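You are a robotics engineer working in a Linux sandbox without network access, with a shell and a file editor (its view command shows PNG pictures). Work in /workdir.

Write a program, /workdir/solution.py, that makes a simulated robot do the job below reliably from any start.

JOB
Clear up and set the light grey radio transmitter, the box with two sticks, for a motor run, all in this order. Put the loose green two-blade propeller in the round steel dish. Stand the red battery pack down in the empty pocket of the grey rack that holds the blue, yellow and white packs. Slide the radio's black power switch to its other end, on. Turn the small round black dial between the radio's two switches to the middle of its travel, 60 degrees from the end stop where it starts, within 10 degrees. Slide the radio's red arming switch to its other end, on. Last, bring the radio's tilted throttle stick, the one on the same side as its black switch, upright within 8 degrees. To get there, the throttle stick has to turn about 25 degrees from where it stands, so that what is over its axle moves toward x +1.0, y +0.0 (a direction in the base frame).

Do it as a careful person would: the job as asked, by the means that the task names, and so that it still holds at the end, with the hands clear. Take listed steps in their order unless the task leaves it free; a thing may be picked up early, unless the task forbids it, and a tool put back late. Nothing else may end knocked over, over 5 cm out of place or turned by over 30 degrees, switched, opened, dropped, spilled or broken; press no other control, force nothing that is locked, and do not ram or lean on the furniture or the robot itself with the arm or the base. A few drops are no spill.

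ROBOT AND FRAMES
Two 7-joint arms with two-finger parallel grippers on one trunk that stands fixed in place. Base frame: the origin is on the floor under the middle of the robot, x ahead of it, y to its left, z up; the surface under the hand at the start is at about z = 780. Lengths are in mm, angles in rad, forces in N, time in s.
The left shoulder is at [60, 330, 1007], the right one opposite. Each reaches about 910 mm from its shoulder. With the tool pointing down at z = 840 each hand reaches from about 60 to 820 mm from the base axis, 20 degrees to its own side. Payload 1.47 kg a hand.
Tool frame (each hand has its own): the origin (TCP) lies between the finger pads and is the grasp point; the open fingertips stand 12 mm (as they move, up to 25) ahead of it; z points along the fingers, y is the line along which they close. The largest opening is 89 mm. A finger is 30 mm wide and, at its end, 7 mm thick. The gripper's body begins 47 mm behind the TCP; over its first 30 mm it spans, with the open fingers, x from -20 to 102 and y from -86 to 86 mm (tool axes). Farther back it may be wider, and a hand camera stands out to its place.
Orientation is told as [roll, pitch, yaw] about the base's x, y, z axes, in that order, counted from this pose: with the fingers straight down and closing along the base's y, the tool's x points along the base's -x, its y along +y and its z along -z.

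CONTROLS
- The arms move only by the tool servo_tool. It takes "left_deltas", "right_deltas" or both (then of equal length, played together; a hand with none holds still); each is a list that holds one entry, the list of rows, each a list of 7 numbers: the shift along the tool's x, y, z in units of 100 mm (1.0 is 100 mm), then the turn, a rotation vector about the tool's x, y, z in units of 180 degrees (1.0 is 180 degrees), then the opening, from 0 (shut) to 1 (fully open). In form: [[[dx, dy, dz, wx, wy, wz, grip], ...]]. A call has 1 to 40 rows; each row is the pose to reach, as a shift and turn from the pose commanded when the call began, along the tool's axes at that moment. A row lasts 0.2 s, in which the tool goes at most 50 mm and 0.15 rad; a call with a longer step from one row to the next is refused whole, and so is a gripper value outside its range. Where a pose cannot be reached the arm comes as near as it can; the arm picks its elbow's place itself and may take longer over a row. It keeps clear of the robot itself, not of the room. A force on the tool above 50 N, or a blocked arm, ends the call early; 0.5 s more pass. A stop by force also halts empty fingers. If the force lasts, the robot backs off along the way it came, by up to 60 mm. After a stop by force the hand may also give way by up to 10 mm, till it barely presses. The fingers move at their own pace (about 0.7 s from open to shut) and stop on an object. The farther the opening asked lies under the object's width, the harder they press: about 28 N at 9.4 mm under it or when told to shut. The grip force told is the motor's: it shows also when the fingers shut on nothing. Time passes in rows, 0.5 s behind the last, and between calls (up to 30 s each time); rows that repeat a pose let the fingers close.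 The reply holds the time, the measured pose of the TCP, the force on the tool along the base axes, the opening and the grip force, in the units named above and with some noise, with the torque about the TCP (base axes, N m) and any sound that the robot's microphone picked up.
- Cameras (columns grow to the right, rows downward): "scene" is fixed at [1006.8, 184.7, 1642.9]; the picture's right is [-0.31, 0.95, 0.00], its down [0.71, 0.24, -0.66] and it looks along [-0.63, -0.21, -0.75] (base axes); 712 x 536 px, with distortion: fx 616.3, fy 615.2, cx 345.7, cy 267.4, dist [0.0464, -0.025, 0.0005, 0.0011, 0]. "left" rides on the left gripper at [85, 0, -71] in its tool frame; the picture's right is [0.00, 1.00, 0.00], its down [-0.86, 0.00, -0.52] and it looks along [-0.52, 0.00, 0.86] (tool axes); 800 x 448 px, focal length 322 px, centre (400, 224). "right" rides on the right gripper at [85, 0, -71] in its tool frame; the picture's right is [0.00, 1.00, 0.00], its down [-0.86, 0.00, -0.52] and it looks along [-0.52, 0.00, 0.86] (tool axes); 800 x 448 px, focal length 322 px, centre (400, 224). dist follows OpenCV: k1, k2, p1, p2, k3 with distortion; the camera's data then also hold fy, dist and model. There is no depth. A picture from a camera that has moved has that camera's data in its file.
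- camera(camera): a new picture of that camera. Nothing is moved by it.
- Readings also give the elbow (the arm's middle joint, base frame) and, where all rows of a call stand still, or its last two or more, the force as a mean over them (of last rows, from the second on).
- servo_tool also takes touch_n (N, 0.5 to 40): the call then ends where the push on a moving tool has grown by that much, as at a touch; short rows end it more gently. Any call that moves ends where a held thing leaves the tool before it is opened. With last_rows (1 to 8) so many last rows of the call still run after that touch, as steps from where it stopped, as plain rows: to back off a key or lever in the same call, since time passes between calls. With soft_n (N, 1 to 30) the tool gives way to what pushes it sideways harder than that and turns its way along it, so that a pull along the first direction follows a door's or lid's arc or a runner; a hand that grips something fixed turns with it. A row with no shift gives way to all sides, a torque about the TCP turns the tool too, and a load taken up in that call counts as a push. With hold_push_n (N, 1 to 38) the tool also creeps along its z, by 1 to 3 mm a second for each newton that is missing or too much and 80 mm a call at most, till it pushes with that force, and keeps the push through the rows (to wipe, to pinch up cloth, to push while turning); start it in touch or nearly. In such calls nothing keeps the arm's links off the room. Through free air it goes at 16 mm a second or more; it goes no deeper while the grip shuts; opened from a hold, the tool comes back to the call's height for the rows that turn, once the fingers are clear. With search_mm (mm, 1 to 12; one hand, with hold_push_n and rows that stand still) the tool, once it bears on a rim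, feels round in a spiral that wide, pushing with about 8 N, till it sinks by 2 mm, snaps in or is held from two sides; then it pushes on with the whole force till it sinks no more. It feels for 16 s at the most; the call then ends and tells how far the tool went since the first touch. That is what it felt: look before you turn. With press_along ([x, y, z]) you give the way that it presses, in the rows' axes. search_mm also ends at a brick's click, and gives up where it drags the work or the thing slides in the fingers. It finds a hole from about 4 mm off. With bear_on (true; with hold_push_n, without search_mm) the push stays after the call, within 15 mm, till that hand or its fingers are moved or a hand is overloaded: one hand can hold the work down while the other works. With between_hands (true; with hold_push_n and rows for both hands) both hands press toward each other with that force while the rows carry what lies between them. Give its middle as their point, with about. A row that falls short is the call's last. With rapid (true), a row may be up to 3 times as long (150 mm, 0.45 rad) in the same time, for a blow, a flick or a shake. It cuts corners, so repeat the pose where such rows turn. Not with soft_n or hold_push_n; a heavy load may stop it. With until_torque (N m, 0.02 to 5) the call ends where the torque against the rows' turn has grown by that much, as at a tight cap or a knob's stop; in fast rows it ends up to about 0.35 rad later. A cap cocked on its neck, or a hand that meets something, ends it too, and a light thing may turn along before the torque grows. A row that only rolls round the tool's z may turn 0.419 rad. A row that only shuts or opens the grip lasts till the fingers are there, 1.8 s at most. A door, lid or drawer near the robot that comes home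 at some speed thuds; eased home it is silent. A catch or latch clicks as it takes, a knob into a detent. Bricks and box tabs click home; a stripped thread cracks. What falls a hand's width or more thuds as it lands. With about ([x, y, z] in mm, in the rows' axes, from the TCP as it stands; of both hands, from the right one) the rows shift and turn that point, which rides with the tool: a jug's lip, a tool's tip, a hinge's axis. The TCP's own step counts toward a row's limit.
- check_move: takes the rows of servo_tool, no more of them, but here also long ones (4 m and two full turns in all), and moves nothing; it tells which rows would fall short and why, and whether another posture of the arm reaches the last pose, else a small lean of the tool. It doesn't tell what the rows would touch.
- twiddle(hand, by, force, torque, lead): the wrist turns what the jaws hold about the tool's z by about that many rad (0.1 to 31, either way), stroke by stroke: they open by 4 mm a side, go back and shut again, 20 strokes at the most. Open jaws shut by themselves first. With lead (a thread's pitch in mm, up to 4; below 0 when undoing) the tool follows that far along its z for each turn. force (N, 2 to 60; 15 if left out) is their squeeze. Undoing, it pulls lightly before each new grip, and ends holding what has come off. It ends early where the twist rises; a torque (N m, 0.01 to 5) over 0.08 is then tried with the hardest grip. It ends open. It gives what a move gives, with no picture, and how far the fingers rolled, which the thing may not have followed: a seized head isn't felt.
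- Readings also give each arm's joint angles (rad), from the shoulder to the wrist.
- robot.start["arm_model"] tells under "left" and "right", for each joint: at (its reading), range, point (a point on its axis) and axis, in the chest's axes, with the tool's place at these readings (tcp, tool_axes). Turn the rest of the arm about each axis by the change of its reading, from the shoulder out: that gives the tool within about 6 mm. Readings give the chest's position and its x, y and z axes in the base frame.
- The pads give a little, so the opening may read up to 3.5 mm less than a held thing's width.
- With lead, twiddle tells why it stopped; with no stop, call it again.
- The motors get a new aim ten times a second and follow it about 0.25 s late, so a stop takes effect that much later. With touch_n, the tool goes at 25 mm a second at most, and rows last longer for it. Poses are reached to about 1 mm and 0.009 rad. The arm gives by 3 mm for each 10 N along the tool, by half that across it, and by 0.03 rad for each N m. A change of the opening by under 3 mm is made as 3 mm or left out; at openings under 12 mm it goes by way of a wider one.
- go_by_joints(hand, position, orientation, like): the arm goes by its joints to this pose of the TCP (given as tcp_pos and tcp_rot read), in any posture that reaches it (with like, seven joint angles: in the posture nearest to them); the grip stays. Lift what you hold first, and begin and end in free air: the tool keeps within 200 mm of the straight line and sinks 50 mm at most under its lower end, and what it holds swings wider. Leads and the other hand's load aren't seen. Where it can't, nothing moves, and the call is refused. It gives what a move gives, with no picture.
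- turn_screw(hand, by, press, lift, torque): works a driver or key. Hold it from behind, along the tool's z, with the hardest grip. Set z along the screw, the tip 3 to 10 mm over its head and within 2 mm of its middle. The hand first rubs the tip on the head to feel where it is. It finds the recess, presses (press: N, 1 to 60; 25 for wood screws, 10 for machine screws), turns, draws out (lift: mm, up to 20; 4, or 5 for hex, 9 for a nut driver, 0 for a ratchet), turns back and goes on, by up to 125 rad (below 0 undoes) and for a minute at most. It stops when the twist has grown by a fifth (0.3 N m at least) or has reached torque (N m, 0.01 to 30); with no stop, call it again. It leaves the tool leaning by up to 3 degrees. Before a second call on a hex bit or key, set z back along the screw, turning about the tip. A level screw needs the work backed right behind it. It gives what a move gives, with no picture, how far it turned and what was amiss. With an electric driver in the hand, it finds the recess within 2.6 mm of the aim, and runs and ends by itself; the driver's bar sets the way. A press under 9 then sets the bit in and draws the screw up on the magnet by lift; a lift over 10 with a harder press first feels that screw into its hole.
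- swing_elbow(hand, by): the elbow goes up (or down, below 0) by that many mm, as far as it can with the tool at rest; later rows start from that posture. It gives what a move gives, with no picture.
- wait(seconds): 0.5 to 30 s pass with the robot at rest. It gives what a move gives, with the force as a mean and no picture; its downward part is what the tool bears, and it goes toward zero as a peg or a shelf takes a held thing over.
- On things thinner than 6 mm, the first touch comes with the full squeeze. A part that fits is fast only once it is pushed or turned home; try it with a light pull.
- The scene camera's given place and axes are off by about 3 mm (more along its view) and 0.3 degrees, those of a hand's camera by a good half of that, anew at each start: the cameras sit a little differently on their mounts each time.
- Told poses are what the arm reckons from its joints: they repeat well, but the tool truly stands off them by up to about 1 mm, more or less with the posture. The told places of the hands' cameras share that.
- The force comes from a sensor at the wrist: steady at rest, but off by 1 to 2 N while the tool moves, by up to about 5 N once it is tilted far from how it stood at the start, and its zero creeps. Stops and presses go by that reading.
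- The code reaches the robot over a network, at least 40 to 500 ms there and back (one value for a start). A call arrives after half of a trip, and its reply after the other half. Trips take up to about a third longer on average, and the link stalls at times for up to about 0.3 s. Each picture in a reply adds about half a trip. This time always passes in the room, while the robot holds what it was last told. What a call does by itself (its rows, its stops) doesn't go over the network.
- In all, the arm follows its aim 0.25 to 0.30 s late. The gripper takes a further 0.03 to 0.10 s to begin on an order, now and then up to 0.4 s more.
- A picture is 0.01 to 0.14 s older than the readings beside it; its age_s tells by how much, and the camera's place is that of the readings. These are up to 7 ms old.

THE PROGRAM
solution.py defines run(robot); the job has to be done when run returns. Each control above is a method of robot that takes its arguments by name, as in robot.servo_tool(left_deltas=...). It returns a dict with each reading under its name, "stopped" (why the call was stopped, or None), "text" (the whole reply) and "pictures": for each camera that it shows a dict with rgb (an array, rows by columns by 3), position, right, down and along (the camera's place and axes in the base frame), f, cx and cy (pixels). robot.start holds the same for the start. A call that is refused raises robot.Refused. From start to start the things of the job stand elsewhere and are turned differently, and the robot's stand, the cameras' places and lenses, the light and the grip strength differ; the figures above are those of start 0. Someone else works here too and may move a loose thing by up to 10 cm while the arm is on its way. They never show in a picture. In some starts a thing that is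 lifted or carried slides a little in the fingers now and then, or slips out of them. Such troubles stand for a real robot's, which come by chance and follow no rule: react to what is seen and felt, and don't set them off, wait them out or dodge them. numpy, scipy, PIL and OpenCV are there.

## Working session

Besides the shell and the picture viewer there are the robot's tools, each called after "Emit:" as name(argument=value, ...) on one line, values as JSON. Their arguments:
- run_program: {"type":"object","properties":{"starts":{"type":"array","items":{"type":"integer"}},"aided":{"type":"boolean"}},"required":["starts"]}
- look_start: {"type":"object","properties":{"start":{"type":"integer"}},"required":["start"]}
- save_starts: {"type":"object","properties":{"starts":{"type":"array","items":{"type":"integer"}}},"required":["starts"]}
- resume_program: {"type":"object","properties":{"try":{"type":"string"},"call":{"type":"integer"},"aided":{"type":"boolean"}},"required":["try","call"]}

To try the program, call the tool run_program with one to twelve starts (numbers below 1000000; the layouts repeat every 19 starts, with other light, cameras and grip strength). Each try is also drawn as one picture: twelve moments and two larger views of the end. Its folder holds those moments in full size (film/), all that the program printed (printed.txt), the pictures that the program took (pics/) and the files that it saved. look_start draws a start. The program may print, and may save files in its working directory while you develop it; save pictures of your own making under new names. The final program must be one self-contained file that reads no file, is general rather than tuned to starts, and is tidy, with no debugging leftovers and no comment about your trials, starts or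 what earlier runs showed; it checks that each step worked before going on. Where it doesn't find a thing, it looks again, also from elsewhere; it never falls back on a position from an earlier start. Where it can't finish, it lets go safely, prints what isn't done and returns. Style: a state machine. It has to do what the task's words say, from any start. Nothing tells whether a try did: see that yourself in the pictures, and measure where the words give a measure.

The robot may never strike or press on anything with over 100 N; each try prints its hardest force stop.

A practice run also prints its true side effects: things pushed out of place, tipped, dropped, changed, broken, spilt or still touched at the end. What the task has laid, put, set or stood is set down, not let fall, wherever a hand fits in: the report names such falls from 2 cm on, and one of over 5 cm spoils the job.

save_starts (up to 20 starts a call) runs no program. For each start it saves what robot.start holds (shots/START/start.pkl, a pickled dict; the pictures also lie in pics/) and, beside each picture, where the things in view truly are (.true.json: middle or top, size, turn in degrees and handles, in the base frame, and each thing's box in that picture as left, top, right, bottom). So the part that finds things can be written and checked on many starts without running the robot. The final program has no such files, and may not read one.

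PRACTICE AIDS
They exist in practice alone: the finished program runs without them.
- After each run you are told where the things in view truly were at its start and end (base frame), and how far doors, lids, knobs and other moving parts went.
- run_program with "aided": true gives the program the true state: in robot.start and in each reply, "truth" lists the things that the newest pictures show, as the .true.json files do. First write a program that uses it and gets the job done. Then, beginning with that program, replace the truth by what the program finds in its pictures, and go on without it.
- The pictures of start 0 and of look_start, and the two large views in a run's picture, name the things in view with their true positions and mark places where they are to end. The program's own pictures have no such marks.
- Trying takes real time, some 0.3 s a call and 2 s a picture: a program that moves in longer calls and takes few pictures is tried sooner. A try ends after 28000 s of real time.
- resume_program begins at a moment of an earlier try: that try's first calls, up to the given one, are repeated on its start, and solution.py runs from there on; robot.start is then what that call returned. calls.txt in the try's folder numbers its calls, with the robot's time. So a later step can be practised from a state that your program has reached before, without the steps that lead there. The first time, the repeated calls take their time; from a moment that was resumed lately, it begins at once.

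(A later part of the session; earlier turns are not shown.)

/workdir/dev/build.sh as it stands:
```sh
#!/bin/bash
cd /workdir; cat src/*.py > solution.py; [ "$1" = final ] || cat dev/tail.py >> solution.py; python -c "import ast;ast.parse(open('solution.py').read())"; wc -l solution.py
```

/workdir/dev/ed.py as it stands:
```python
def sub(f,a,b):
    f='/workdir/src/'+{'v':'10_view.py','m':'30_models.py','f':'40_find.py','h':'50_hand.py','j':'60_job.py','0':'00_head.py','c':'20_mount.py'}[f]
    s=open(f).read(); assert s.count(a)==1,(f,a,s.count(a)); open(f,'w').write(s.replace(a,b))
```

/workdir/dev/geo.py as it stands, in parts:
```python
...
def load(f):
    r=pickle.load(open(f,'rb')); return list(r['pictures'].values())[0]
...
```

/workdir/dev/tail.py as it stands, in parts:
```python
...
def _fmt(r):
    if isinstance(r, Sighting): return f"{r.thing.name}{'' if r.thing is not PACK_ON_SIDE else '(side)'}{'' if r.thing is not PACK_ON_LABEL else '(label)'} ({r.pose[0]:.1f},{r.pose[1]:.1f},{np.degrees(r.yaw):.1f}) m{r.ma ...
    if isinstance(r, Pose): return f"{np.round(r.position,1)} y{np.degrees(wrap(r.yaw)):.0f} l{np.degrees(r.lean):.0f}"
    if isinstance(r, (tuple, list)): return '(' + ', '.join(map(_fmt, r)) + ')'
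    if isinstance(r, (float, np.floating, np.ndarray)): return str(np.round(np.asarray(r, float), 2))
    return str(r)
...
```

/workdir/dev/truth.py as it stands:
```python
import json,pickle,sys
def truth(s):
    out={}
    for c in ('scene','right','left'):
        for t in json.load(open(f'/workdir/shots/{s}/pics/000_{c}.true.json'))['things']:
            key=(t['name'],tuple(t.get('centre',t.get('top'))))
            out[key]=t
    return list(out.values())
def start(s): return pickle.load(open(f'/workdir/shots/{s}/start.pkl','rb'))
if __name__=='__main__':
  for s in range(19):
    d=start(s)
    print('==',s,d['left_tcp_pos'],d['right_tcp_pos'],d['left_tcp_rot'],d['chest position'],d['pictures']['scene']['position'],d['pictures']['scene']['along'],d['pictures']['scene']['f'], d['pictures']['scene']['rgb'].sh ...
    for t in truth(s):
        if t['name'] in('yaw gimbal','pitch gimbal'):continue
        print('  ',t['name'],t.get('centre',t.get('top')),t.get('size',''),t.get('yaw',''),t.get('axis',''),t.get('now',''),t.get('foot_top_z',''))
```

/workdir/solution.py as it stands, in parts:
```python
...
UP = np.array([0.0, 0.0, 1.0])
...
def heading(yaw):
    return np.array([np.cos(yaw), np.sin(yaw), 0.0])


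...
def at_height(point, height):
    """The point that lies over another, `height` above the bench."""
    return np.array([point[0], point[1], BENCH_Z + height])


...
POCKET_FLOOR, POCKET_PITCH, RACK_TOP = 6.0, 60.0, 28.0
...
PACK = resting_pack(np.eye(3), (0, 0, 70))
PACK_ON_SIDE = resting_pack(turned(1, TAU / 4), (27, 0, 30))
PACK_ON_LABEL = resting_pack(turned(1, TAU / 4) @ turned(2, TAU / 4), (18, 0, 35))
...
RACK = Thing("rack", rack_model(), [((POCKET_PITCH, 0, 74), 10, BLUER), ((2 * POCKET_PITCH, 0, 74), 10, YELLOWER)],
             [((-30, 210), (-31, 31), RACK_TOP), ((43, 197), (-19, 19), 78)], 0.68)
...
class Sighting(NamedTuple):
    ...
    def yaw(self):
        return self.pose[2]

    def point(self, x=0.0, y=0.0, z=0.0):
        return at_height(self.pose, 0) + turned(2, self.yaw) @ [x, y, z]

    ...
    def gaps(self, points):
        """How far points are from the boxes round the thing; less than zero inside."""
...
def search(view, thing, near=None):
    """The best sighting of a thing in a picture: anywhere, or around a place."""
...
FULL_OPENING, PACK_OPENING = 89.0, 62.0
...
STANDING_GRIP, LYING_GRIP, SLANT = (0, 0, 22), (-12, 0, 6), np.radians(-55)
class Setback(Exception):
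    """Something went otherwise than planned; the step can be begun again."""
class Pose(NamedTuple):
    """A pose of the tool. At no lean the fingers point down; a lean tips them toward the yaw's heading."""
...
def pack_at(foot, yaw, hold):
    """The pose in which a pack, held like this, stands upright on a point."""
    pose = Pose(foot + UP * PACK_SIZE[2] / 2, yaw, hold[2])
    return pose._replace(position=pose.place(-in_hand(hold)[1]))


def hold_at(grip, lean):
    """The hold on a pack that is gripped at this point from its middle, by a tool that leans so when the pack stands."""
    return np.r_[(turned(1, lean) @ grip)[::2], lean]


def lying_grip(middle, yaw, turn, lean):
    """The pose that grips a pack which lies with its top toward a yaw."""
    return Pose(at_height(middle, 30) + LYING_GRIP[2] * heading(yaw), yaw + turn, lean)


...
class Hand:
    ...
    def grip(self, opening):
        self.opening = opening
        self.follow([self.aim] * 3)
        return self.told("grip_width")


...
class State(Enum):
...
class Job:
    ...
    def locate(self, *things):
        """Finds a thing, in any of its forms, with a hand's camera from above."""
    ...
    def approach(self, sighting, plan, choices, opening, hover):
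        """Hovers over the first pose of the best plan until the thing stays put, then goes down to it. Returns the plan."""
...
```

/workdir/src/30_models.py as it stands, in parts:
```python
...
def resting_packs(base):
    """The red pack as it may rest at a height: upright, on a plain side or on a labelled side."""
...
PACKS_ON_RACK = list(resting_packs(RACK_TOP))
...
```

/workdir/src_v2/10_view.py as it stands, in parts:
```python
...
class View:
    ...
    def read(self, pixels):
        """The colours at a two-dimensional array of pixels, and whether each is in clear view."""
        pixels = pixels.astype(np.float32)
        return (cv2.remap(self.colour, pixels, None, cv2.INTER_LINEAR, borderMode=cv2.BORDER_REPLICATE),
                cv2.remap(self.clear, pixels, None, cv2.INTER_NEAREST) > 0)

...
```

View /workdir/dev/routes.png

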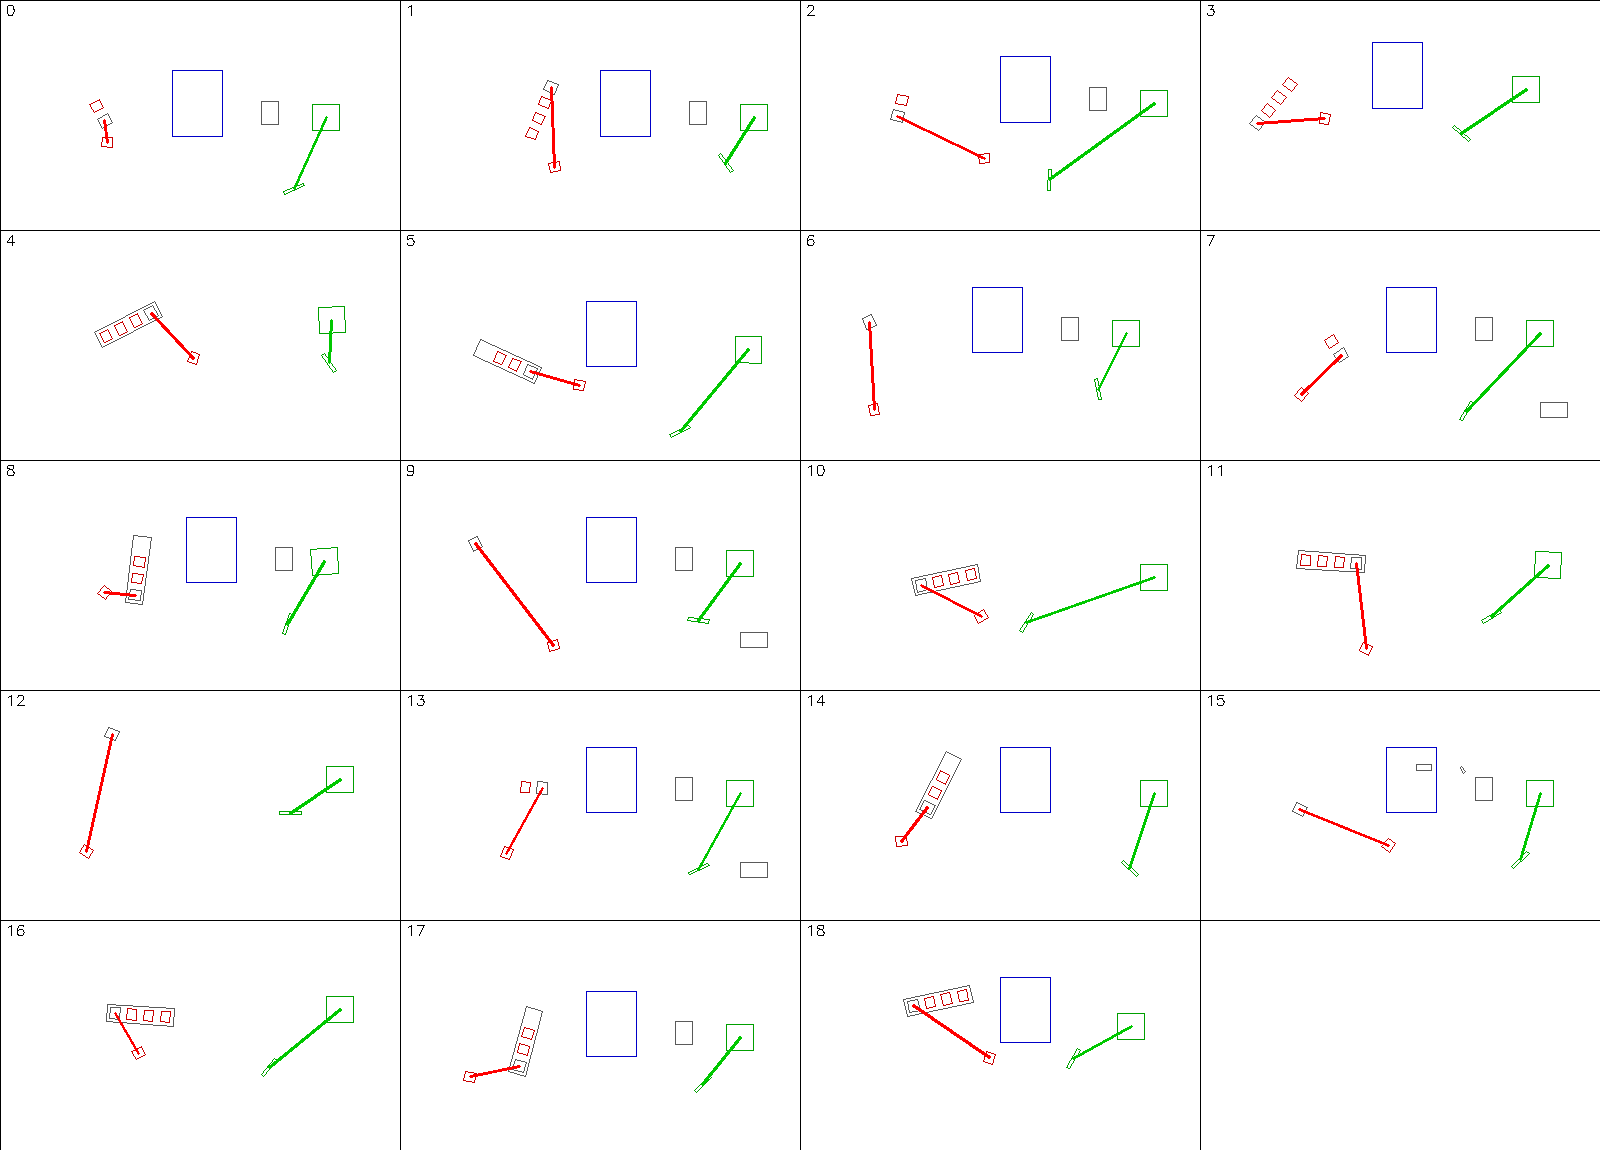

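```bash
cd /workdir/dev && python - <<'E'
from ed import sub
sub('j','''            best = max((search(view, thing, place) for thing in things), key=lambda sighting: sighting.match)
            if best.match >= best.thing.sure:
                self.seen[best.thing.name] = best
                return best
        raise Setback(f"the {things[0].name} isn't to be seen")
''','''            sightings = [search(view, thing, place) for thing in things if not thing.base or self.is_over_rack(place, 60)]
            best = max(sightings, key=lambda seen: seen.match * (not seen.thing.base or self.is_over_rack(seen.point(), 8)))
            if best.match >= best.thing.sure:
                self.seen[best.thing.name] = best
                return best
        raise Setback(f"the {things[0].name} isn't to be seen")

    def is_over_rack(self, point, margin):
        return RACK.name in self.seen and self.seen[RACK.name].gaps(point) < margin
''')
sub('j','''        pack = self.locate(PACK, PACK_ON_SIDE, PACK_ON_LABEL)
        if pack.thing is not PACK:
            return State.TAKE_LYING_PACK

        def plan(pack, turn, lean, turn_at_rack):
            return [pack_at(pack.point(), pack.yaw + turn, hold_at(STANDING_GRIP, lean)),
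''','''        pack = self.locate(*PACKS_ON_BENCH, *PACKS_ON_RACK)
        if pack.thing is not PACK and pack.thing is not PACKS_ON_RACK[0]:
            return State.TAKE_LYING_PACK

        def plan(pack, turn, lean, turn_at_rack):
            return [pack_at(pack.point(z=pack.thing.base), pack.yaw + turn, hold_at(STANDING_GRIP, lean)),
''')
sub('j','''            return [lying_grip(pack.point(), pack.yaw, turn, lean)]
''','''            return [lying_grip(pack.point(z=pack.thing.base), pack.yaw, turn, lean)]
''')
sub('h','''def lying_grip(middle, yaw, turn, lean):
    """The pose that grips a pack which lies with its top toward a yaw."""
    return Pose(at_height(middle, 30) + LYING_GRIP[2] * heading(yaw), yaw + turn, lean)
''','''def lying_grip(under, yaw, turn, lean):
    """The pose that grips a pack which lies on a point with its top toward a yaw."""
    return Pose(under + 30 * UP + LYING_GRIP[2] * heading(yaw), yaw + turn, lean)
''')
E
sed -i "s/{'' if r.thing is not PACK_ON_SIDE else '(side)'}{'' if r.thing is not PACK_ON_LABEL else '(label)'}/{''.join(f'({n})' for t, n in zip(PACKS_ON_BENCH[1:] + PACKS_ON_RACK, ('side', 'label', 'R-up', 'R-side', 'R-label')) if r.thing is t)}/" tail.py; grep -n "R-up" tail.py | cut -c1-200; cd ..; dev/build.sh; cat dev/rim.py >> solution.py
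```

```text
8:    if isinstance(r, Sighting): return f"{r.thing.name}{''.join(f'({n})' for t, n in zip(PACKS_ON_BENCH[1:] + PACKS_ON_RACK, ('side', 'label', 'R-up', 'R-side', 'R-label')) if r.thing is t)} ({r.pos
1287 solution.py
```

Emit:
run_program(starts=[0,3,8,1], aided=true)

```text
start 0: the program ran to its end; ended at 372 s after 220 calls; force stops 0; side effects: none; picture: runs/013_start0/film.png
truly, at the start (base frame, mm): two-blade test propeller middle [280.0, -336.0, 786.0], turned -67.0 degrees; dish top [535.0, -450.0, 794.0], turned -90.0 degrees; flight pack middle [445.0, 331.0, 816.0], turned 179.0 degrees; first rack pocket top [522.0, 340.0, 786.0], turned 29.0 degrees; radio power switch middle [590.0, 70.0, 828.0], slid to 0.0 (shut 0.0, open 12.0); model dial middle [580.0, 10.0, 830.0], turned to -60.0 degrees (shut -60.0, open 60.0); arming switch middle [590.0, -38.0, 828.0], slid to 0.0 (shut 0.0, open 12.0); throttle stick middle [521.0, 62.0, 846.0], turned to -25.0 degrees (shut -25.0, open 25.0); yaw gimbal middle [534.0, 62.0, 818.0], turned to 0.0 degrees (shut -25.0, open 25.0); roll stick middle [534.0, -42.0, 849.0], turned to 0.0 degrees (shut -25.0, open 25.0); pitch gimbal middle [534.0, -42.0, 818.0], turned to -0.0 degrees (shut -25.0, open 25.0); flight pack middle [575.0, 369.0, 822.0], turned 29.0 degrees; radio transmitter middle [583.0, 10.0, 804.0], turned -90.0 degrees; alcohol spray bottle trigger middle [260.0, -469.0, 960.0], turned to -0.0 degrees (shut 0.0, open 20.0); cell checker middle [550.0, -250.0, 794.0], turned -90.0 degrees
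truly, at the end (base frame, mm): two-blade test propeller middle [280.0, -336.0, 786.0], turned -67.0 degrees; dish top [535.0, -450.0, 794.0], turned -90.0 degrees; flight pack middle [360.0, 390.0, 816.0], turned -150.0 degrees; first rack pocket top [522.0, 340.0, 786.0], turned 29.0 degrees; radio power switch middle [590.0, 70.0, 828.0], slid to 0.0 (shut 0.0, open 12.0); model dial middle [580.0, 10.0, 830.0], turned to -60.0 degrees (shut -60.0, open 60.0); arming switch middle [590.0, -38.0, 828.0], slid to 0.0 (shut 0.0, open 12.0); throttle stick middle [521.0, 62.0, 846.0], turned to -25.0 degrees (shut -25.0, open 25.0); alcohol spray bottle trigger middle [260.0, -469.0, 960.0], turned to -0.0 degrees (shut 0.0, open 20.0); alcohol spray bottle middle [260.0, -500.0, 892.0], turned -90.0 degrees; sponge middle [385.0, -490.0, 796.0]; flight pack middle [575.0, 369.0, 822.0], turned 29.0 degrees; steel parts dish middle [535.0, -450.0, 801.0], turned -90.0 degrees; cell checker middle [550.0, -250.0, 794.0], turned -90.0 degrees; flight pack middle [627.0, 399.0, 822.0], turned 29.0 degrees; battery rack middle [601.0, 384.0, 794.0], turned 29.0 degrees
truly, parts that move: radio power switch slides from 0 (shut) to 12 (open) mm: 0 at the start, 0 to 0 on the way, 0 at the end; model dial turns from -60 (shut) to 60 (open) degrees: -60 at the start, -60 to -60 on the way, -60 at the end; arming switch slides from 0 (shut) to 12 (open) mm: 0 at the start, 0 to 0 on the way, 0 at the end; throttle stick turns from -25 (shut) to 25 (open) degrees: -25 at the start, -25 to -25 on the way, -25 at the end; yaw gimbal turns from -25 (shut) to 25 (open) degrees: 0 at the start, 0 to 0 on the way, 0 at the end; roll stick turns from -25 (shut) to 25 (open) degrees: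 0 at the start, 0 to 0 on the way, 0 at the end; pitch gimbal turns from -25 (shut) to 25 (open) degrees: -0 at the start, -0 to -0 on the way, -0 at the end; alcohol spray bottle trigger turns from 0 (shut) to 20 (open) degrees: -0 at the start, -0 to -0 on the way, -0 at the end
All steps are done.

start 3: the program ran to its end; ended at 277 s after 134 calls; force stops 0; side effects: none; picture: runs/013_start3/film.png
truly, at the start (base frame, mm): two-blade test propeller middle [477.0, -219.0, 786.0], turned 49.0 degrees; dish top [635.0, -450.0, 794.0], turned -90.0 degrees; flight pack middle [529.0, 269.0, 816.0], turned 81.0 degrees; first rack pocket top [514.0, 509.0, 786.0], turned -40.0 degrees; radio power switch middle [690.0, 70.0, 828.0], slid to 0.0 (shut 0.0, open 12.0); model dial middle [680.0, 10.0, 830.0], turned to -60.0 degrees (shut -60.0, open 60.0); arming switch middle [690.0, -38.0, 828.0], slid to 0.0 (shut 0.0, open 12.0); throttle stick middle [621.0, 62.0, 846.0], turned to -25.0 degrees (shut -25.0, open 25.0); yaw gimbal middle [634.0, 62.0, 818.0], turned to 0.0 degrees (shut -25.0, open 25.0); roll stick middle [634.0, -42.0, 849.0], turned to 0.0 degrees (shut -25.0, open 25.0); alcohol spray bottle trigger middle [360.0, -469.0, 960.0], turned to -0.0 degrees (shut 0.0, open 20.0); pitch gimbal middle [634.0, -42.0, 818.0], turned to -0.0 degrees (shut -25.0, open 25.0); flight pack middle [606.0, 432.0, 822.0], turned -40.0 degrees; flight pack middle [652.0, 393.0, 822.0], turned -40.0 degrees; radio transmitter middle [683.0, 10.0, 804.0], turned -90.0 degrees; flight pack middle [560.0, 470.0, 822.0], turned -40.0 degrees
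truly, at the end (base frame, mm): two-blade test propeller middle [477.0, -219.0, 786.0], turned 49.0 degrees; dish top [635.0, -450.0, 794.0], turned -90.0 degrees; flight pack middle [508.0, 500.0, 825.0], turned 140.0 degrees; first rack pocket top [514.0, 509.0, 786.0], turned -40.0 degrees; radio power switch middle [690.0, 70.0, 828.0], slid to 0.0 (shut 0.0, open 12.0); model dial middle [680.0, 10.0, 830.0], turned to -60.0 degrees (shut -60.0, open 60.0); arming switch middle [690.0, -38.0, 828.0], slid to 0.0 (shut 0.0, open 12.0); throttle stick middle [621.0, 62.0, 846.0], turned to -25.0 degrees (shut -25.0, open 25.0); alcohol spray bottle trigger middle [360.0, -469.0, 960.0], turned to -0.0 degrees (shut 0.0, open 20.0); alcohol spray bottle middle [360.0, -500.0, 892.0], turned -90.0 degrees; sponge middle [485.0, -490.0, 796.0]; flight pack middle [562.0, 471.0, 822.0], turned -40.0 degrees; flight pack middle [606.0, 432.0, 822.0], turned -40.0 degrees; battery rack middle [583.0, 451.0, 794.0], turned -40.0 degrees; flight pack middle [652.0, 393.0, 822.0], turned -40.0 degrees; steel parts dish middle [635.0, -450.0, 801.0], turned -90.0 degrees
truly, parts that move: radio power switch slides from 0 (shut) to 12 (open) mm: 0 at the start, 0 to 0 on the way, 0 at the end; model dial turns from -60 (shut) to 60 (open) degrees: -60 at the start, -60 to -60 on the way, -60 at the end; arming switch slides from 0 (shut) to 12 (open) mm: 0 at the start, 0 to 0 on the way, 0 at the end; throttle stick turns from -25 (shut) to 25 (open) degrees: -25 at the start, -25 to -25 on the way, -25 at the end; yaw gimbal turns from -25 (shut) to 25 (open) degrees: 0 at the start, 0 to 0 on the way, 0 at the end; roll stick turns from -25 (shut) to 25 (open) degrees: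 0 at the start, 0 to 0 on the way, 0 at the end; alcohol spray bottle trigger turns from 0 (shut) to 20 (open) degrees: -0 at the start, -0 to -0 on the way, -0 at the end; pitch gimbal turns from -25 (shut) to 25 (open) degrees: -0 at the start, -0 to -0 on the way, -0 at the end
TAKE_LYING_PACK: the hand touched something on its way down
TAKE_LYING_PACK: the hand touched something on its way down
TAKE_LYING_PACK: the hand touched something on its way down
TAKE_LYING_PACK: the hand touched something on its way down
TAKE_LYING_PACK: the hand touched something on its way down
TAKE_LYING_PACK: the hand touched something on its way down
TAKE_LYING_PACK: the hand touched something on its way down
TAKE_LYING_PACK: the red pack isn't where it was
Stopped at TAKE_LYING_PACK: the red pack isn't where it was. Not done: put the propeller in the dish; stand the red pack in the rack; slide the power switch on; turn the dial to the middle; slide the arming switch on; bring the throttle stick upright.

start 8: the program ran to its end; ended at 435 s after 267 calls; force stops 0; side effects: none; picture: runs/013_start8/film.png
truly, at the start (base frame, mm): two-blade test propeller middle [367.0, -312.0, 786.0], turned 162.0 degrees; dish top [592.0, -446.0, 794.0], turned -86.0 degrees; flight pack middle [480.0, 340.0, 816.0], turned 51.0 degrees; first rack pocket top [471.0, 231.0, 786.0], turned -7.0 degrees; radio power switch middle [640.0, 20.0, 828.0], slid to 0.0 (shut 0.0, open 12.0); model dial middle [630.0, -40.0, 830.0], turned to -60.0 degrees (shut -60.0, open 60.0); arming switch middle [640.0, -88.0, 828.0], slid to 0.0 (shut 0.0, open 12.0); throttle stick middle [571.0, 12.0, 846.0], turned to -25.0 degrees (shut -25.0, open 25.0); roll stick middle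 [584.0, -92.0, 849.0], turned to 0.0 degrees (shut -25.0, open 25.0); alcohol spray bottle trigger middle [310.0, -519.0, 960.0], turned to -0.0 degrees (shut 0.0, open 20.0); pitch gimbal middle [584.0, -92.0, 818.0], turned to -0.0 degrees (shut -25.0, open 25.0); flight pack middle [530.0, 224.0, 822.0], turned -7.0 degrees; cell checker middle [600.0, -300.0, 794.0], turned -90.0 degrees; flight pack middle [590.0, 216.0, 822.0], turned -7.0 degrees; radio transmitter middle [633.0, -40.0, 804.0], turned -90.0 degrees; battery rack middle [560.0, 220.0, 794.0], turned -7.0 degrees
truly, at the end (base frame, mm): two-blade test propeller middle [367.0, -312.0, 786.0], turned 162.0 degrees; dish top [592.0, -446.0, 794.0], turned -86.0 degrees; flight pack middle [390.0, 390.0, 816.0], turned -150.0 degrees; first rack pocket top [470.0, 232.0, 786.0], turned -7.0 degrees; radio power switch middle [640.0, 20.0, 828.0], slid to 0.0 (shut 0.0, open 12.0); model dial middle [630.0, -40.0, 830.0], turned to -60.0 degrees (shut -60.0, open 60.0); arming switch middle [640.0, -88.0, 828.0], slid to 0.0 (shut 0.0, open 12.0); throttle stick middle [571.0, 12.0, 846.0], turned to -25.0 degrees (shut -25.0, open 25.0); alcohol spray bottle trigger middle [310.0, -519.0, 960.0], turned to -0.0 degrees (shut 0.0, open 20.0); alcohol spray bottle middle [310.0, -550.0, 892.0], turned -90.0 degrees; flight pack middle [531.0, 224.0, 822.0], turned -7.0 degrees; sponge middle [435.0, -540.0, 796.0]; flight pack middle [589.0, 216.0, 822.0], turned -7.0 degrees; battery rack middle [559.0, 220.0, 794.0], turned -7.0 degrees; cell checker middle [600.0, -300.0, 794.0], turned -90.0 degrees; steel parts dish middle [592.0, -446.0, 801.0], turned -86.0 degrees
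truly, parts that move: radio power switch slides from 0 (shut) to 12 (open) mm: 0 at the start, 0 to 0 on the way, 0 at the end; model dial turns from -60 (shut) to 60 (open) degrees: -60 at the start, -60 to -60 on the way, -60 at the end; arming switch slides from 0 (shut) to 12 (open) mm: 0 at the start, 0 to 0 on the way, 0 at the end; throttle stick turns from -25 (shut) to 25 (open) degrees: -25 at the start, -25 to -25 on the way, -25 at the end; roll stick turns from -25 (shut) to 25 (open) degrees: 0 at the start, 0 to 0 on the way, 0 at the end; alcohol spray bottle trigger turns from 0 (shut) to 20 (open) degrees: -0 at the start, -0 to -0 on the way, -0 at the end; pitch gimbal turns from -25 (shut) to 25 (open) degrees: -0 at the start, -0 to -0 on the way, -0 at the end; yaw gimbal turns from -25 (shut) to 25 (open) degrees: 0 at the start, 0 to 0 on the way, 0 at the end
TAKE_LYING_PACK: the hand touched something on its way down
TAKE_LYING_PACK: the hand touched something on its way down
All steps are done.

start 1: the program ran to its end; ended at 1257 s after 601 calls; force stops 0; side effects: none; picture: runs/013_start1/film.png
truly, at the start (base frame, mm): two-blade test propeller middle [371.0, -449.0, 786.0], turned 35.0 degrees; dish top [535.0, -550.0, 794.0], turned -90.0 degrees; flight pack middle [356.0, 162.0, 816.0], turned 10.0 degrees; first rack pocket top [642.0, 174.0, 786.0], turned 158.0 degrees; radio power switch middle [590.0, -30.0, 828.0], slid to 0.0 (shut 0.0, open 12.0); model dial middle [580.0, -90.0, 830.0], turned to -60.0 degrees (shut -60.0, open 60.0); arming switch middle [590.0, -138.0, 828.0], slid to 0.0 (shut 0.0, open 12.0); throttle stick middle [521.0, -38.0, 846.0], turned to -25.0 degrees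 (shut -25.0, open 25.0); roll stick middle [534.0, -142.0, 849.0], turned to 0.0 degrees (shut -25.0, open 25.0); yaw gimbal middle [534.0, -38.0, 818.0], turned to 0.0 degrees (shut -25.0, open 25.0); pitch gimbal middle [534.0, -142.0, 818.0], turned to -0.0 degrees (shut -25.0, open 25.0); flight pack middle [476.0, 242.0, 822.0], turned 158.0 degrees; flight pack middle [531.0, 219.0, 822.0], turned 158.0 degrees; radio transmitter middle [583.0, -90.0, 804.0], turned -90.0 degrees; flight pack middle [587.0, 197.0, 822.0], turned 158.0 degrees; cell checker middle [550.0, -350.0, 794.0], turned -90.0 degrees
truly, at the end (base frame, mm): two-blade test propeller middle [371.0, -449.0, 786.0], turned 35.0 degrees; dish top [535.0, -550.0, 794.0], turned -90.0 degrees; flight pack middle [688.0, 123.0, 826.0], turned 180.0 degrees; first rack pocket top [642.0, 174.0, 786.0], turned 158.0 degrees; radio power switch middle [590.0, -30.0, 828.0], slid to 0.0 (shut 0.0, open 12.0); model dial middle [580.0, -90.0, 830.0], turned to -60.0 degrees (shut -60.0, open 60.0); arming switch middle [590.0, -138.0, 828.0], slid to 0.0 (shut 0.0, open 12.0); throttle stick middle [521.0, -38.0, 846.0], turned to -25.0 degrees (shut -25.0, open 25.0); alcohol spray bottle trigger middle [260.0, -569.0, 960.0], turned to -0.0 degrees (shut 0.0, open 20.0); flight pack middle [476.0, 242.0, 822.0], turned 158.0 degrees; flight pack middle [531.0, 219.0, 822.0], turned 158.0 degrees; alcohol spray bottle middle [260.0, -600.0, 892.0], turned -90.0 degrees; roll stick middle [534.0, -142.0, 849.0], turned to 0.0 degrees (shut -25.0, open 25.0); cell checker middle [550.0, -350.0, 794.0], turned -90.0 degrees; pitch gimbal middle [534.0, -142.0, 818.0], turned to -0.0 degrees (shut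 -25.0, open 25.0); flight pack middle [587.0, 197.0, 822.0], turned 158.0 degrees
truly, parts that move: radio power switch slides from 0 (shut) to 12 (open) mm: 0 at the start, 0 to 0 on the way, 0 at the end; model dial turns from -60 (shut) to 60 (open) degrees: -60 at the start, -60 to -60 on the way, -60 at the end; arming switch slides from 0 (shut) to 12 (open) mm: 0 at the start, 0 to 0 on the way, 0 at the end; throttle stick turns from -25 (shut) to 25 (open) degrees: -25 at the start, -25 to -25 on the way, -25 at the end; roll stick turns from -25 (shut) to 25 (open) degrees: 0 at the start, 0 to 0 on the way, 0 at the end; yaw gimbal turns from -25 (shut) to 25 (open) degrees: 0 at the start, 0 to 0 on the way, 0 at the end; pitch gimbal turns from -25 (shut) to 25 (open) degrees: -0 at the start, -0 to -0 on the way, -0 at the end; alcohol spray bottle trigger turns from 0 (shut) to 20 (open) degrees: -0 at the start, -0 to -0 on the way, -0 at the end
TAKE_PACK: the red pack isn't to be seen
TAKE_PACK: the red pack isn't to be seen
TAKE_PACK: the red pack isn't to be seen
TAKE_PACK: the red pack isn't to be seen
TAKE_PACK: the red pack isn't to be seen
TAKE_PACK: the red pack isn't to be seen
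TAKE_PACK: the red pack isn't to be seen
TAKE_PACK: the red pack isn't to be seen
TAKE_PACK: the red pack isn't to be seen
TAKE_PACK: the red pack isn't to be seen
TAKE_PACK: the red pack isn't to be seen
TAKE_PACK: the red pack isn't to be seen
TAKE_PACK: the red pack isn't to be seen
TAKE_PACK: the red pack isn't to be seen
Stopped at TAKE_PACK: the red pack isn't to be seen. Not done: put the propeller in the dish; stand the red pack in the rack; slide the power switch on; turn the dial to the middle; slide the arming switch on; bring the throttle stick upright.
```

```bash
cd /workdir && grep "DROPPED\|SEATED\|!!" runs/013*/log.txt | uniq | cut -c1-150; echo; awk '/DROPPED/{c++} c>=1' runs/013_start3/log.txt | grep -v "search red" | head -70 | cut -c1-220
```

```text
runs/013_start0/log.txt:DROPPED 1 at -13 -8 [([-15.0, -10.0, 64.0], 0)]
runs/013_start0/log.txt:DROPPED 2 at -35 -2 [([-84.0, -3.0, 16.0], 90)]
runs/013_start0/log.txt:DROPPED 3 at -2 -22 [([-2.0, -23.0, 64.0], 0)]
runs/013_start0/log.txt:DROPPED 4 at -31 0 [([-79.0, -2.0, 16.0], 90)]
runs/013_start0/log.txt:DROPPED 5 at -11 18 [([-13.0, 17.0, 64.0], 0)]
runs/013_start0/log.txt:DROPPED 6 at -20 39 [([-25.0, 87.0, 19.0], 90)]
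runs/013_start1/log.txt:DROPPED 1 at 1 -25 [([1.0, -25.0, 64.0], 0)]
runs/013_start1/log.txt:DROPPED 2 at -17 21 [([-17.0, 21.0, 64.0], 0)]
runs/013_start1/log.txt:DROPPED 3 at 1 -27 [([-0.0, -27.0, 64.0], 0)]
runs/013_start1/log.txt:DROPPED 4 at -18 3 [([-19.0, 3.0, 64.0], 0)]
runs/013_start1/log.txt:DROPPED 5 at -39 19 [([-63.0, 28.0, 46.0], 50)]
runs/013_start1/log.txt:   !! go_by_joints [1.744, -1.368, -0.62, 2.14, -0.754, 2.173, -1.431] [ 0.37 -0.72 -0.23  2.25 -0.15  1.6  -2.36]
runs/013_start1/log.txt:!!  Setback the red pack isn't to be seen
runs/013_start1/log.txt:   !! go_by_joints [1.534, -1.232, -0.648, 2.171, -0.679, 2.018, -1.59] [ 0.37 -0.72 -0.23  2.25 -0.15  1.6  -2.36]
runs/013_start1/log.txt:!!  Setback the red pack isn't to be seen
runs/013_start3/log.txt:DROPPED 1 at -1 14 [([2.0, -8.0, 45.0], 72)]
runs/013_start3/log.txt:!!  Setback the hand touched something on its way down
runs/013_start3/log.txt:!!  Setback the red pack isn't where it was
runs/013_start3/log.txt:   !! go_by_joints [2.271, 0.86, -2.642, 2.234, 0.377, 1.693, -3.018] [ 0.48 -0.75 -0.29  2.25 -0.2   1.61 -2.29]
runs/013_start8/log.txt:DROPPED 1 at -8 33 [([-18.0, 83.0, 19.0], 90)]
runs/013_start8/log.txt:DROPPED 2 at -7 15 [([-7.0, 14.0, 64.0], 0)]
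runs/013_start8/log.txt:DROPPED 3 at -9 -37 [([-5.0, -86.0, 19.0], 90)]
runs/013_start8/log.txt:DROPPED 4 at -43 12 [([-93.0, 5.0, 16.0], 90)]
runs/013_start8/log.txt:DROPPED 5 at -7 26 [([-8.0, 26.0, 64.0], 0)]
runs/013_start8/log.txt:DROPPED 6 at -1 -15 [([-1.0, 12.0, 45.0], 72)]
runs/013_start8/log.txt:!!  Setback the hand touched something on its way down
runs/013_start8/log.txt:   !! go_by_joints [1.62, -1.286, -0.639, 2.159, -0.714, 2.082, -1.529] [ 0.48 -0.74 -0.3   2.25 -0.2   1.61 -2.29]

DROPPED 1 at -1 14 [([2.0, -8.0, 45.0], 72)]
== SEAT_PACK t 50.0
== CHECK_RACK t 50.0
   l 3 [520.4 518.3 948. ] y143 l0 top 948 err [ 0.1 -0.2 -0.7] F [0.  0.  0.2] w 88.8 c 27 
   l 6 [547.3 466.2 970. ] y120 l0 top 970 err [0.3 0.2 0.4] F [-0.2  0.  -0.1] w 88.8 c 29 
    pic 8 left
      follow rack (514.9,510.2,319.0) m0.69
      follow red pack (517.3,506.4,318.5) m0.13
== TAKE_PACK t 54.7
   l 4 [ 532.9  496.7 1010. ] y120 l0 top 1010 err [-0.5  0.1  0. ] F [-0.1  0.   0.2] w 88.8 c 32 
    pic 9 left
    pic 10 scene
   l 9 [ 527.8  243.5 1040. ] y90 l0 top 1040 err [-0.  0.  0.] F [-0.5 -0.1 -0.2] w 88.8 c 36 
    pic 11 left
   l 9 [ 481.6  481.6 1040. ] y120 l0 top 1040 err [ 0.3  0.2 -0.2] F [-0.5  0.1  0. ] w 88.8 c 39 
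    pic 12 left
== TAKE_LYING_PACK t 80.7
   l 16 [507.6 500.5 918. ] y-136 l0 top 1040 err [-0.3 -0.5 -0.2] F [0.  0.3 0.1] w 61.6 c 42 
    pic 13 left
      follow red pack(R-label) (508.9,503.2,230.6) m0.84
   l 1 [505.1 498.5 918. ] y-129 l0 top 918 err [-0.   0.3 -0.3] F [-0.2  0.4  0.2] w 61.6 c 44 
   l 21 [505.1 498.5 838. ] y-129 l0 top 914 err [ 0.3  0.6 32.3] F [-0.7 -0.1  0.7] w 61.6 c 45 ['stopped in row 15 (left hand): the force on the tool changed by as much as was asked; the commanded pose now l']
!!  Setback the hand touched something on its way down
   l 3 [505.1 498.5 910. ] y-129 l0 top 910 err [ 0.3 -0.2 -0.3] F [-0.3  0.1  0.1] w 61.6 c 46 
== TAKE_PACK t 95.2
   l 8 [ 508.9  528.2 1010. ] y-90 l0 top 1010 err [-0.4 -0.1  0.2] F [-0.4  0.1 -0.1] w 61.6 c 48 
    pic 14 left
== TAKE_LYING_PACK t 97.9
   l 8 [504.8 499.2 918. ] y-128 l0 top 1010 err [-0.2  0.8 -0.4] F [-0.2  0.   0.3] w 61.6 c 51 
    pic 15 left
      follow red pack(R-label) (508.6,503.5,230.7) m0.83
   l 1 [504.8 498.8 918. ] y-129 l0 top 918 err [ 0.2 -0.  -0.3] F [-0.2  0.   0. ] w 61.6 c 53 
   l 21 [504.8 498.8 838. ] y-129 l0 top 914 err [-0.1  0.4 32. ] F [-0.7  0.1  1. ] w 61.6 c 54 ['stopped in row 15 (left hand): the force on the tool changed by as much as was asked; the commanded pose now l']
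!!  Setback the hand touched something on its way down
   l 3 [504.8 498.8 910. ] y-129 l0 top 910 err [ 0.1 -0.   0. ] F [-0.1  0.  -0.1] w 61.6 c 55 
== TAKE_PACK t 110.7
   l 8 [ 508.6  528.5 1010. ] y-90 l0 top 1010 err [-0.9  0.   0. ] F [-0.2  0.1  0.1] w 61.6 c 57 
    pic 16 left
== TAKE_LYING_PACK t 113.4
   l 5 [505.2 499.7 918. ] y-111 l0 top 1010 err [ 0.1  0.4 -0.1] F [-0.2 -0.2  0. ] w 61.6 c 60 
    pic 17 left
      follow red pack(R-label) (508.4,503.3,240.0) m0.78
   l 2 [505.4 498.1 918. ] y-120 l0 top 918 err [-0.3 -0.1  0.2] F [-0.2  0.1  0.1] w 61.6 c 62 
   l 21 [505.4 498.1 838. ] y-120 l0 top 914 err [-0.1 -0.2 32.1] F [-0.7  0.3  1.1] w 61.6 c 63 ['stopped in row 15 (left hand): the force on the tool changed by as much as was asked; the commanded pose now l']
!!  Setback the hand touched something on its way down
   l 3 [505.4 498.1 910. ] y-120 l0 top 910 err [ 0.1  0.1 -0.2] F [-0.1  0.   0.3] w 61.6 c 64 
== TAKE_PACK t 125.5
   l 11 [ 495.9  524.9 1010. ] y-60 l0 top 1010 err [ 0.1  0.3 -0.2] F [-0.5  0.3  0.4] w 61.6 c 66 
    pic 18 left
== TAKE_LYING_PACK t 128.8
   l 11 [510.5 486.5 890. ] y-122 l-6 top 1010 err [ 0.5 -0.  -0.2] F [-0.3  0.   0.3] w 61.6 c 69 
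    pic 19 left
      follow red pack(label) (501.8,485.6,229.2) m0.64
   l 5 [496.  482.4 890. ] y-133 l11 top 907 err [-0.2 -0.3  0.2] F [-0.3  0.3  0.3] w 61.6 c 72 
    pic 20 left
      follow red pack(label) (493.7,486.3,227.3) m0.49
   l 1 [489.6 481.9 890. ] y-133 l11 top 890 err [-0.1 -0.1  0.3] F [-0.2  0.4  0.8] w 61.6 c 74 
   l 21 [489.6 481.9 810. ] y-133 l11 top 886 err [-0.   0.2 20.5] F [-1.5  0.5  1.9] w 61.6 c 75 ['stopped in row 18 (left hand): the force on the tool changed by as much as was asked; the commanded pose now l']
!!  Setback the hand touched something on its way down
   l 6 [489.6 481.9 910. ] y-133 l11 top 910 err [ 0.2 -0.1 -0.2] F [-0.3  0.2 -0.2] w 61.6 c 76 
== TAKE_PACK t 146.9
   l 13 [ 515.3  473.8 1010. ] y150 l0 top 1010 err [ 0.1  0.4 -0.5] F [-0.3  0.1  0.2] w 61.6 c 78 
    pic 21 left
== TAKE_LYING_PACK t 150.6
   l 12 [506.6 499.5 918. ] y-139 l0 top 1010 err [ 0.3 -0.1 -0.4] F [ 0.1 -0.1  0.2] w 61.6 c 81 
    pic 22 left
      follow red pack(R-label) (509.2,503.4,229.8) m0.84
   l 2 [505.3 498.8 918. ] y-130 l0 top 918 err [0.4 0.6 0.1] F [-0.1 -0.1  0.1] w 61.6 c 83 
   l 21 [505.3 498.8 838. ] y-130 l0 top 914 err [ 0.  -0.2 32.3] F [-0.5  0.2  0.6] w 61.6 c 84 ['stopped in row 14 (left hand): the force on the tool changed by as much as was asked; the commanded pose now l']
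!!  Setback the hand touched something on its way down
```

```bash
cd /workdir/dev && python - <<'E'
from lib import *
import itertools as it
fs=[]
L=open('/workdir/runs/013_start1/log.txt').read().split('DROPPED 5')[1]
k=int(re.search(r'pic (\d+)',L)[1])
ims=[]
for kk in (k,k+1):
    d=pickle.load(open(glob.glob(f'/workdir/runs/013_start1/{kk:02d}_*.pkl')[0],'rb')); ims.append(d['pictures'][d['side']]['rgb'])
for kk in (12,13):
    d=pickle.load(open(glob.glob(f'/workdir/runs/013_start3/{kk:02d}_*.pkl')[0],'rb')); ims.append(d['pictures'][d['side']]['rgb'])
cv2.imwrite('/workdir/dev/o.jpg',np.vstack([np.hstack(ims[:2]),np.hstack(ims[2:])])[...,::-1])
E
```

```text
(no output)
```

View /workdir/dev/o.jpg

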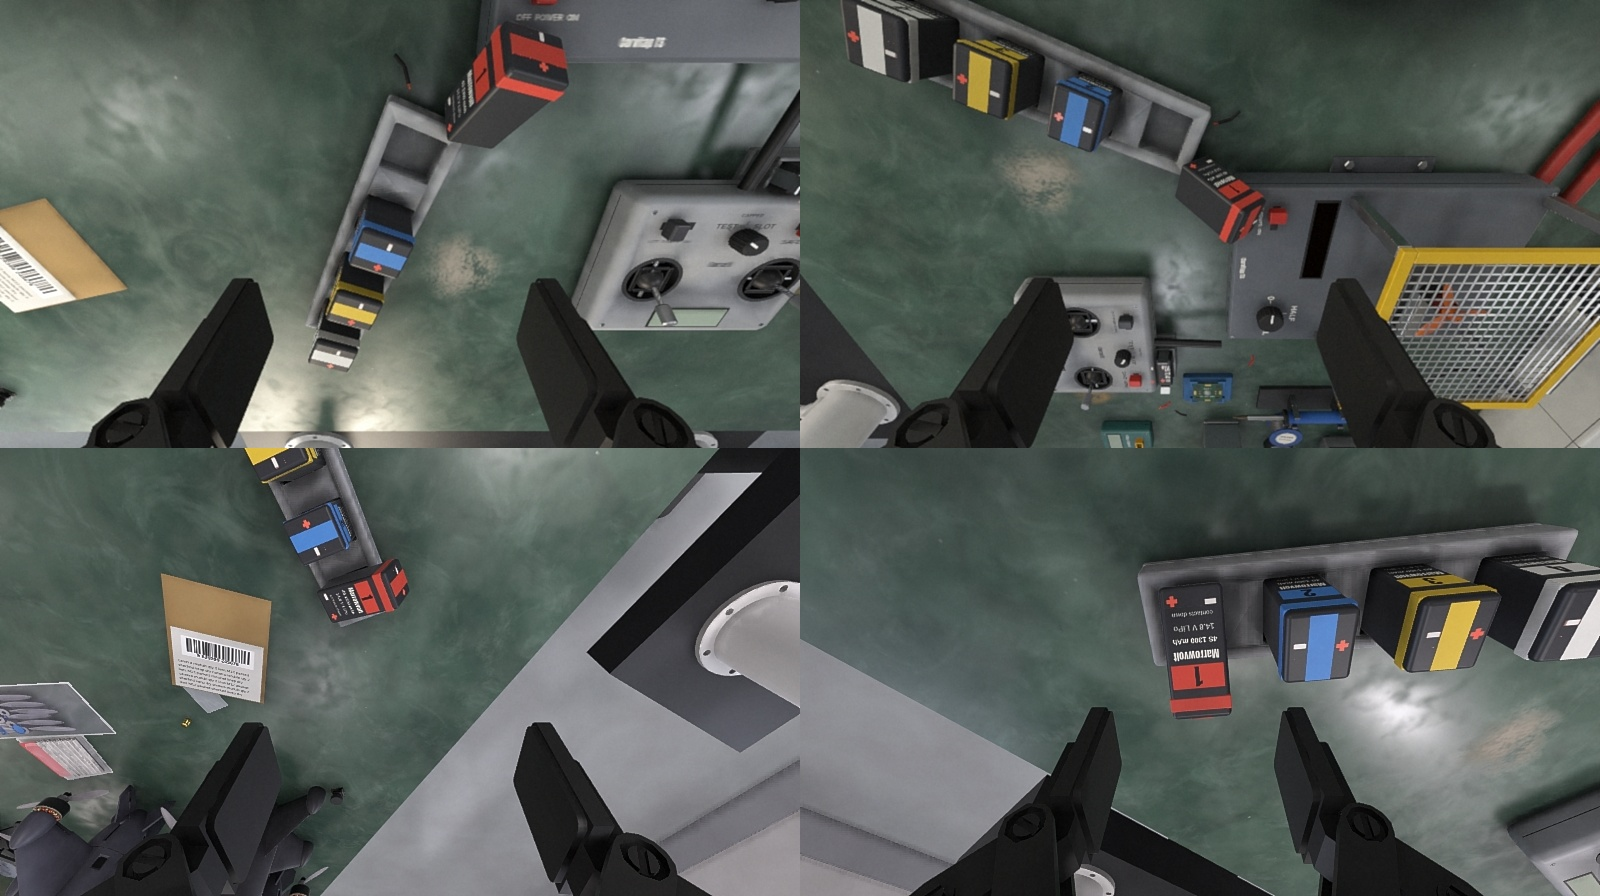

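```bash
cd /workdir/dev && python - <<'E'
from ed import sub
sub('h','FULL_OPENING, PACK_OPENING = 89.0, 62.0','FULL_OPENING, PACK_OPENING, TIGHT_OPENING = 89.0, 62.0, 46.0')
sub('j','''        pack = self.seen[PACK.name]

        def plan(pack, turn, lean):''','''        pack = self.seen[PACK.name]
        opening = TIGHT_OPENING if pack.thing.base else PACK_OPENING

        def plan(pack, turn, lean):''')
sub('j','''[(0, SLANT)], PACK_OPENING, but=PACK.name, roomy=True)]''','''[(0, SLANT)], opening, but=PACK.name, roomy=True)]''')
sub('j','''        pose, = self.approach(pack, plan, choices, opening=PACK_OPENING, hover=80)''','''        pose, = self.approach(pack, plan, choices, opening, hover=80)''')
sub('j','''        if not 29 < self.hand.grip(0) < 42:
            self.hand.grip(PACK_OPENING)
''','''        opening = self.hand.opening
        if not 29 < self.hand.grip(0) < 42:
            self.hand.grip(opening)
''')
sub('m','''PACKS_ON_RACK = list(resting_packs(RACK_TOP))
''','''PACK_ON_RIM, *_ = PACKS_ON_RACK = list(resting_packs(RACK_TOP))
''')
sub('j','pack.thing is not PACKS_ON_RACK[0]','pack.thing is not PACK_ON_RIM')
E
cd ..; dev/build.sh; cat dev/rim.py >> solution.py
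```

```text
1289 solution.py
```

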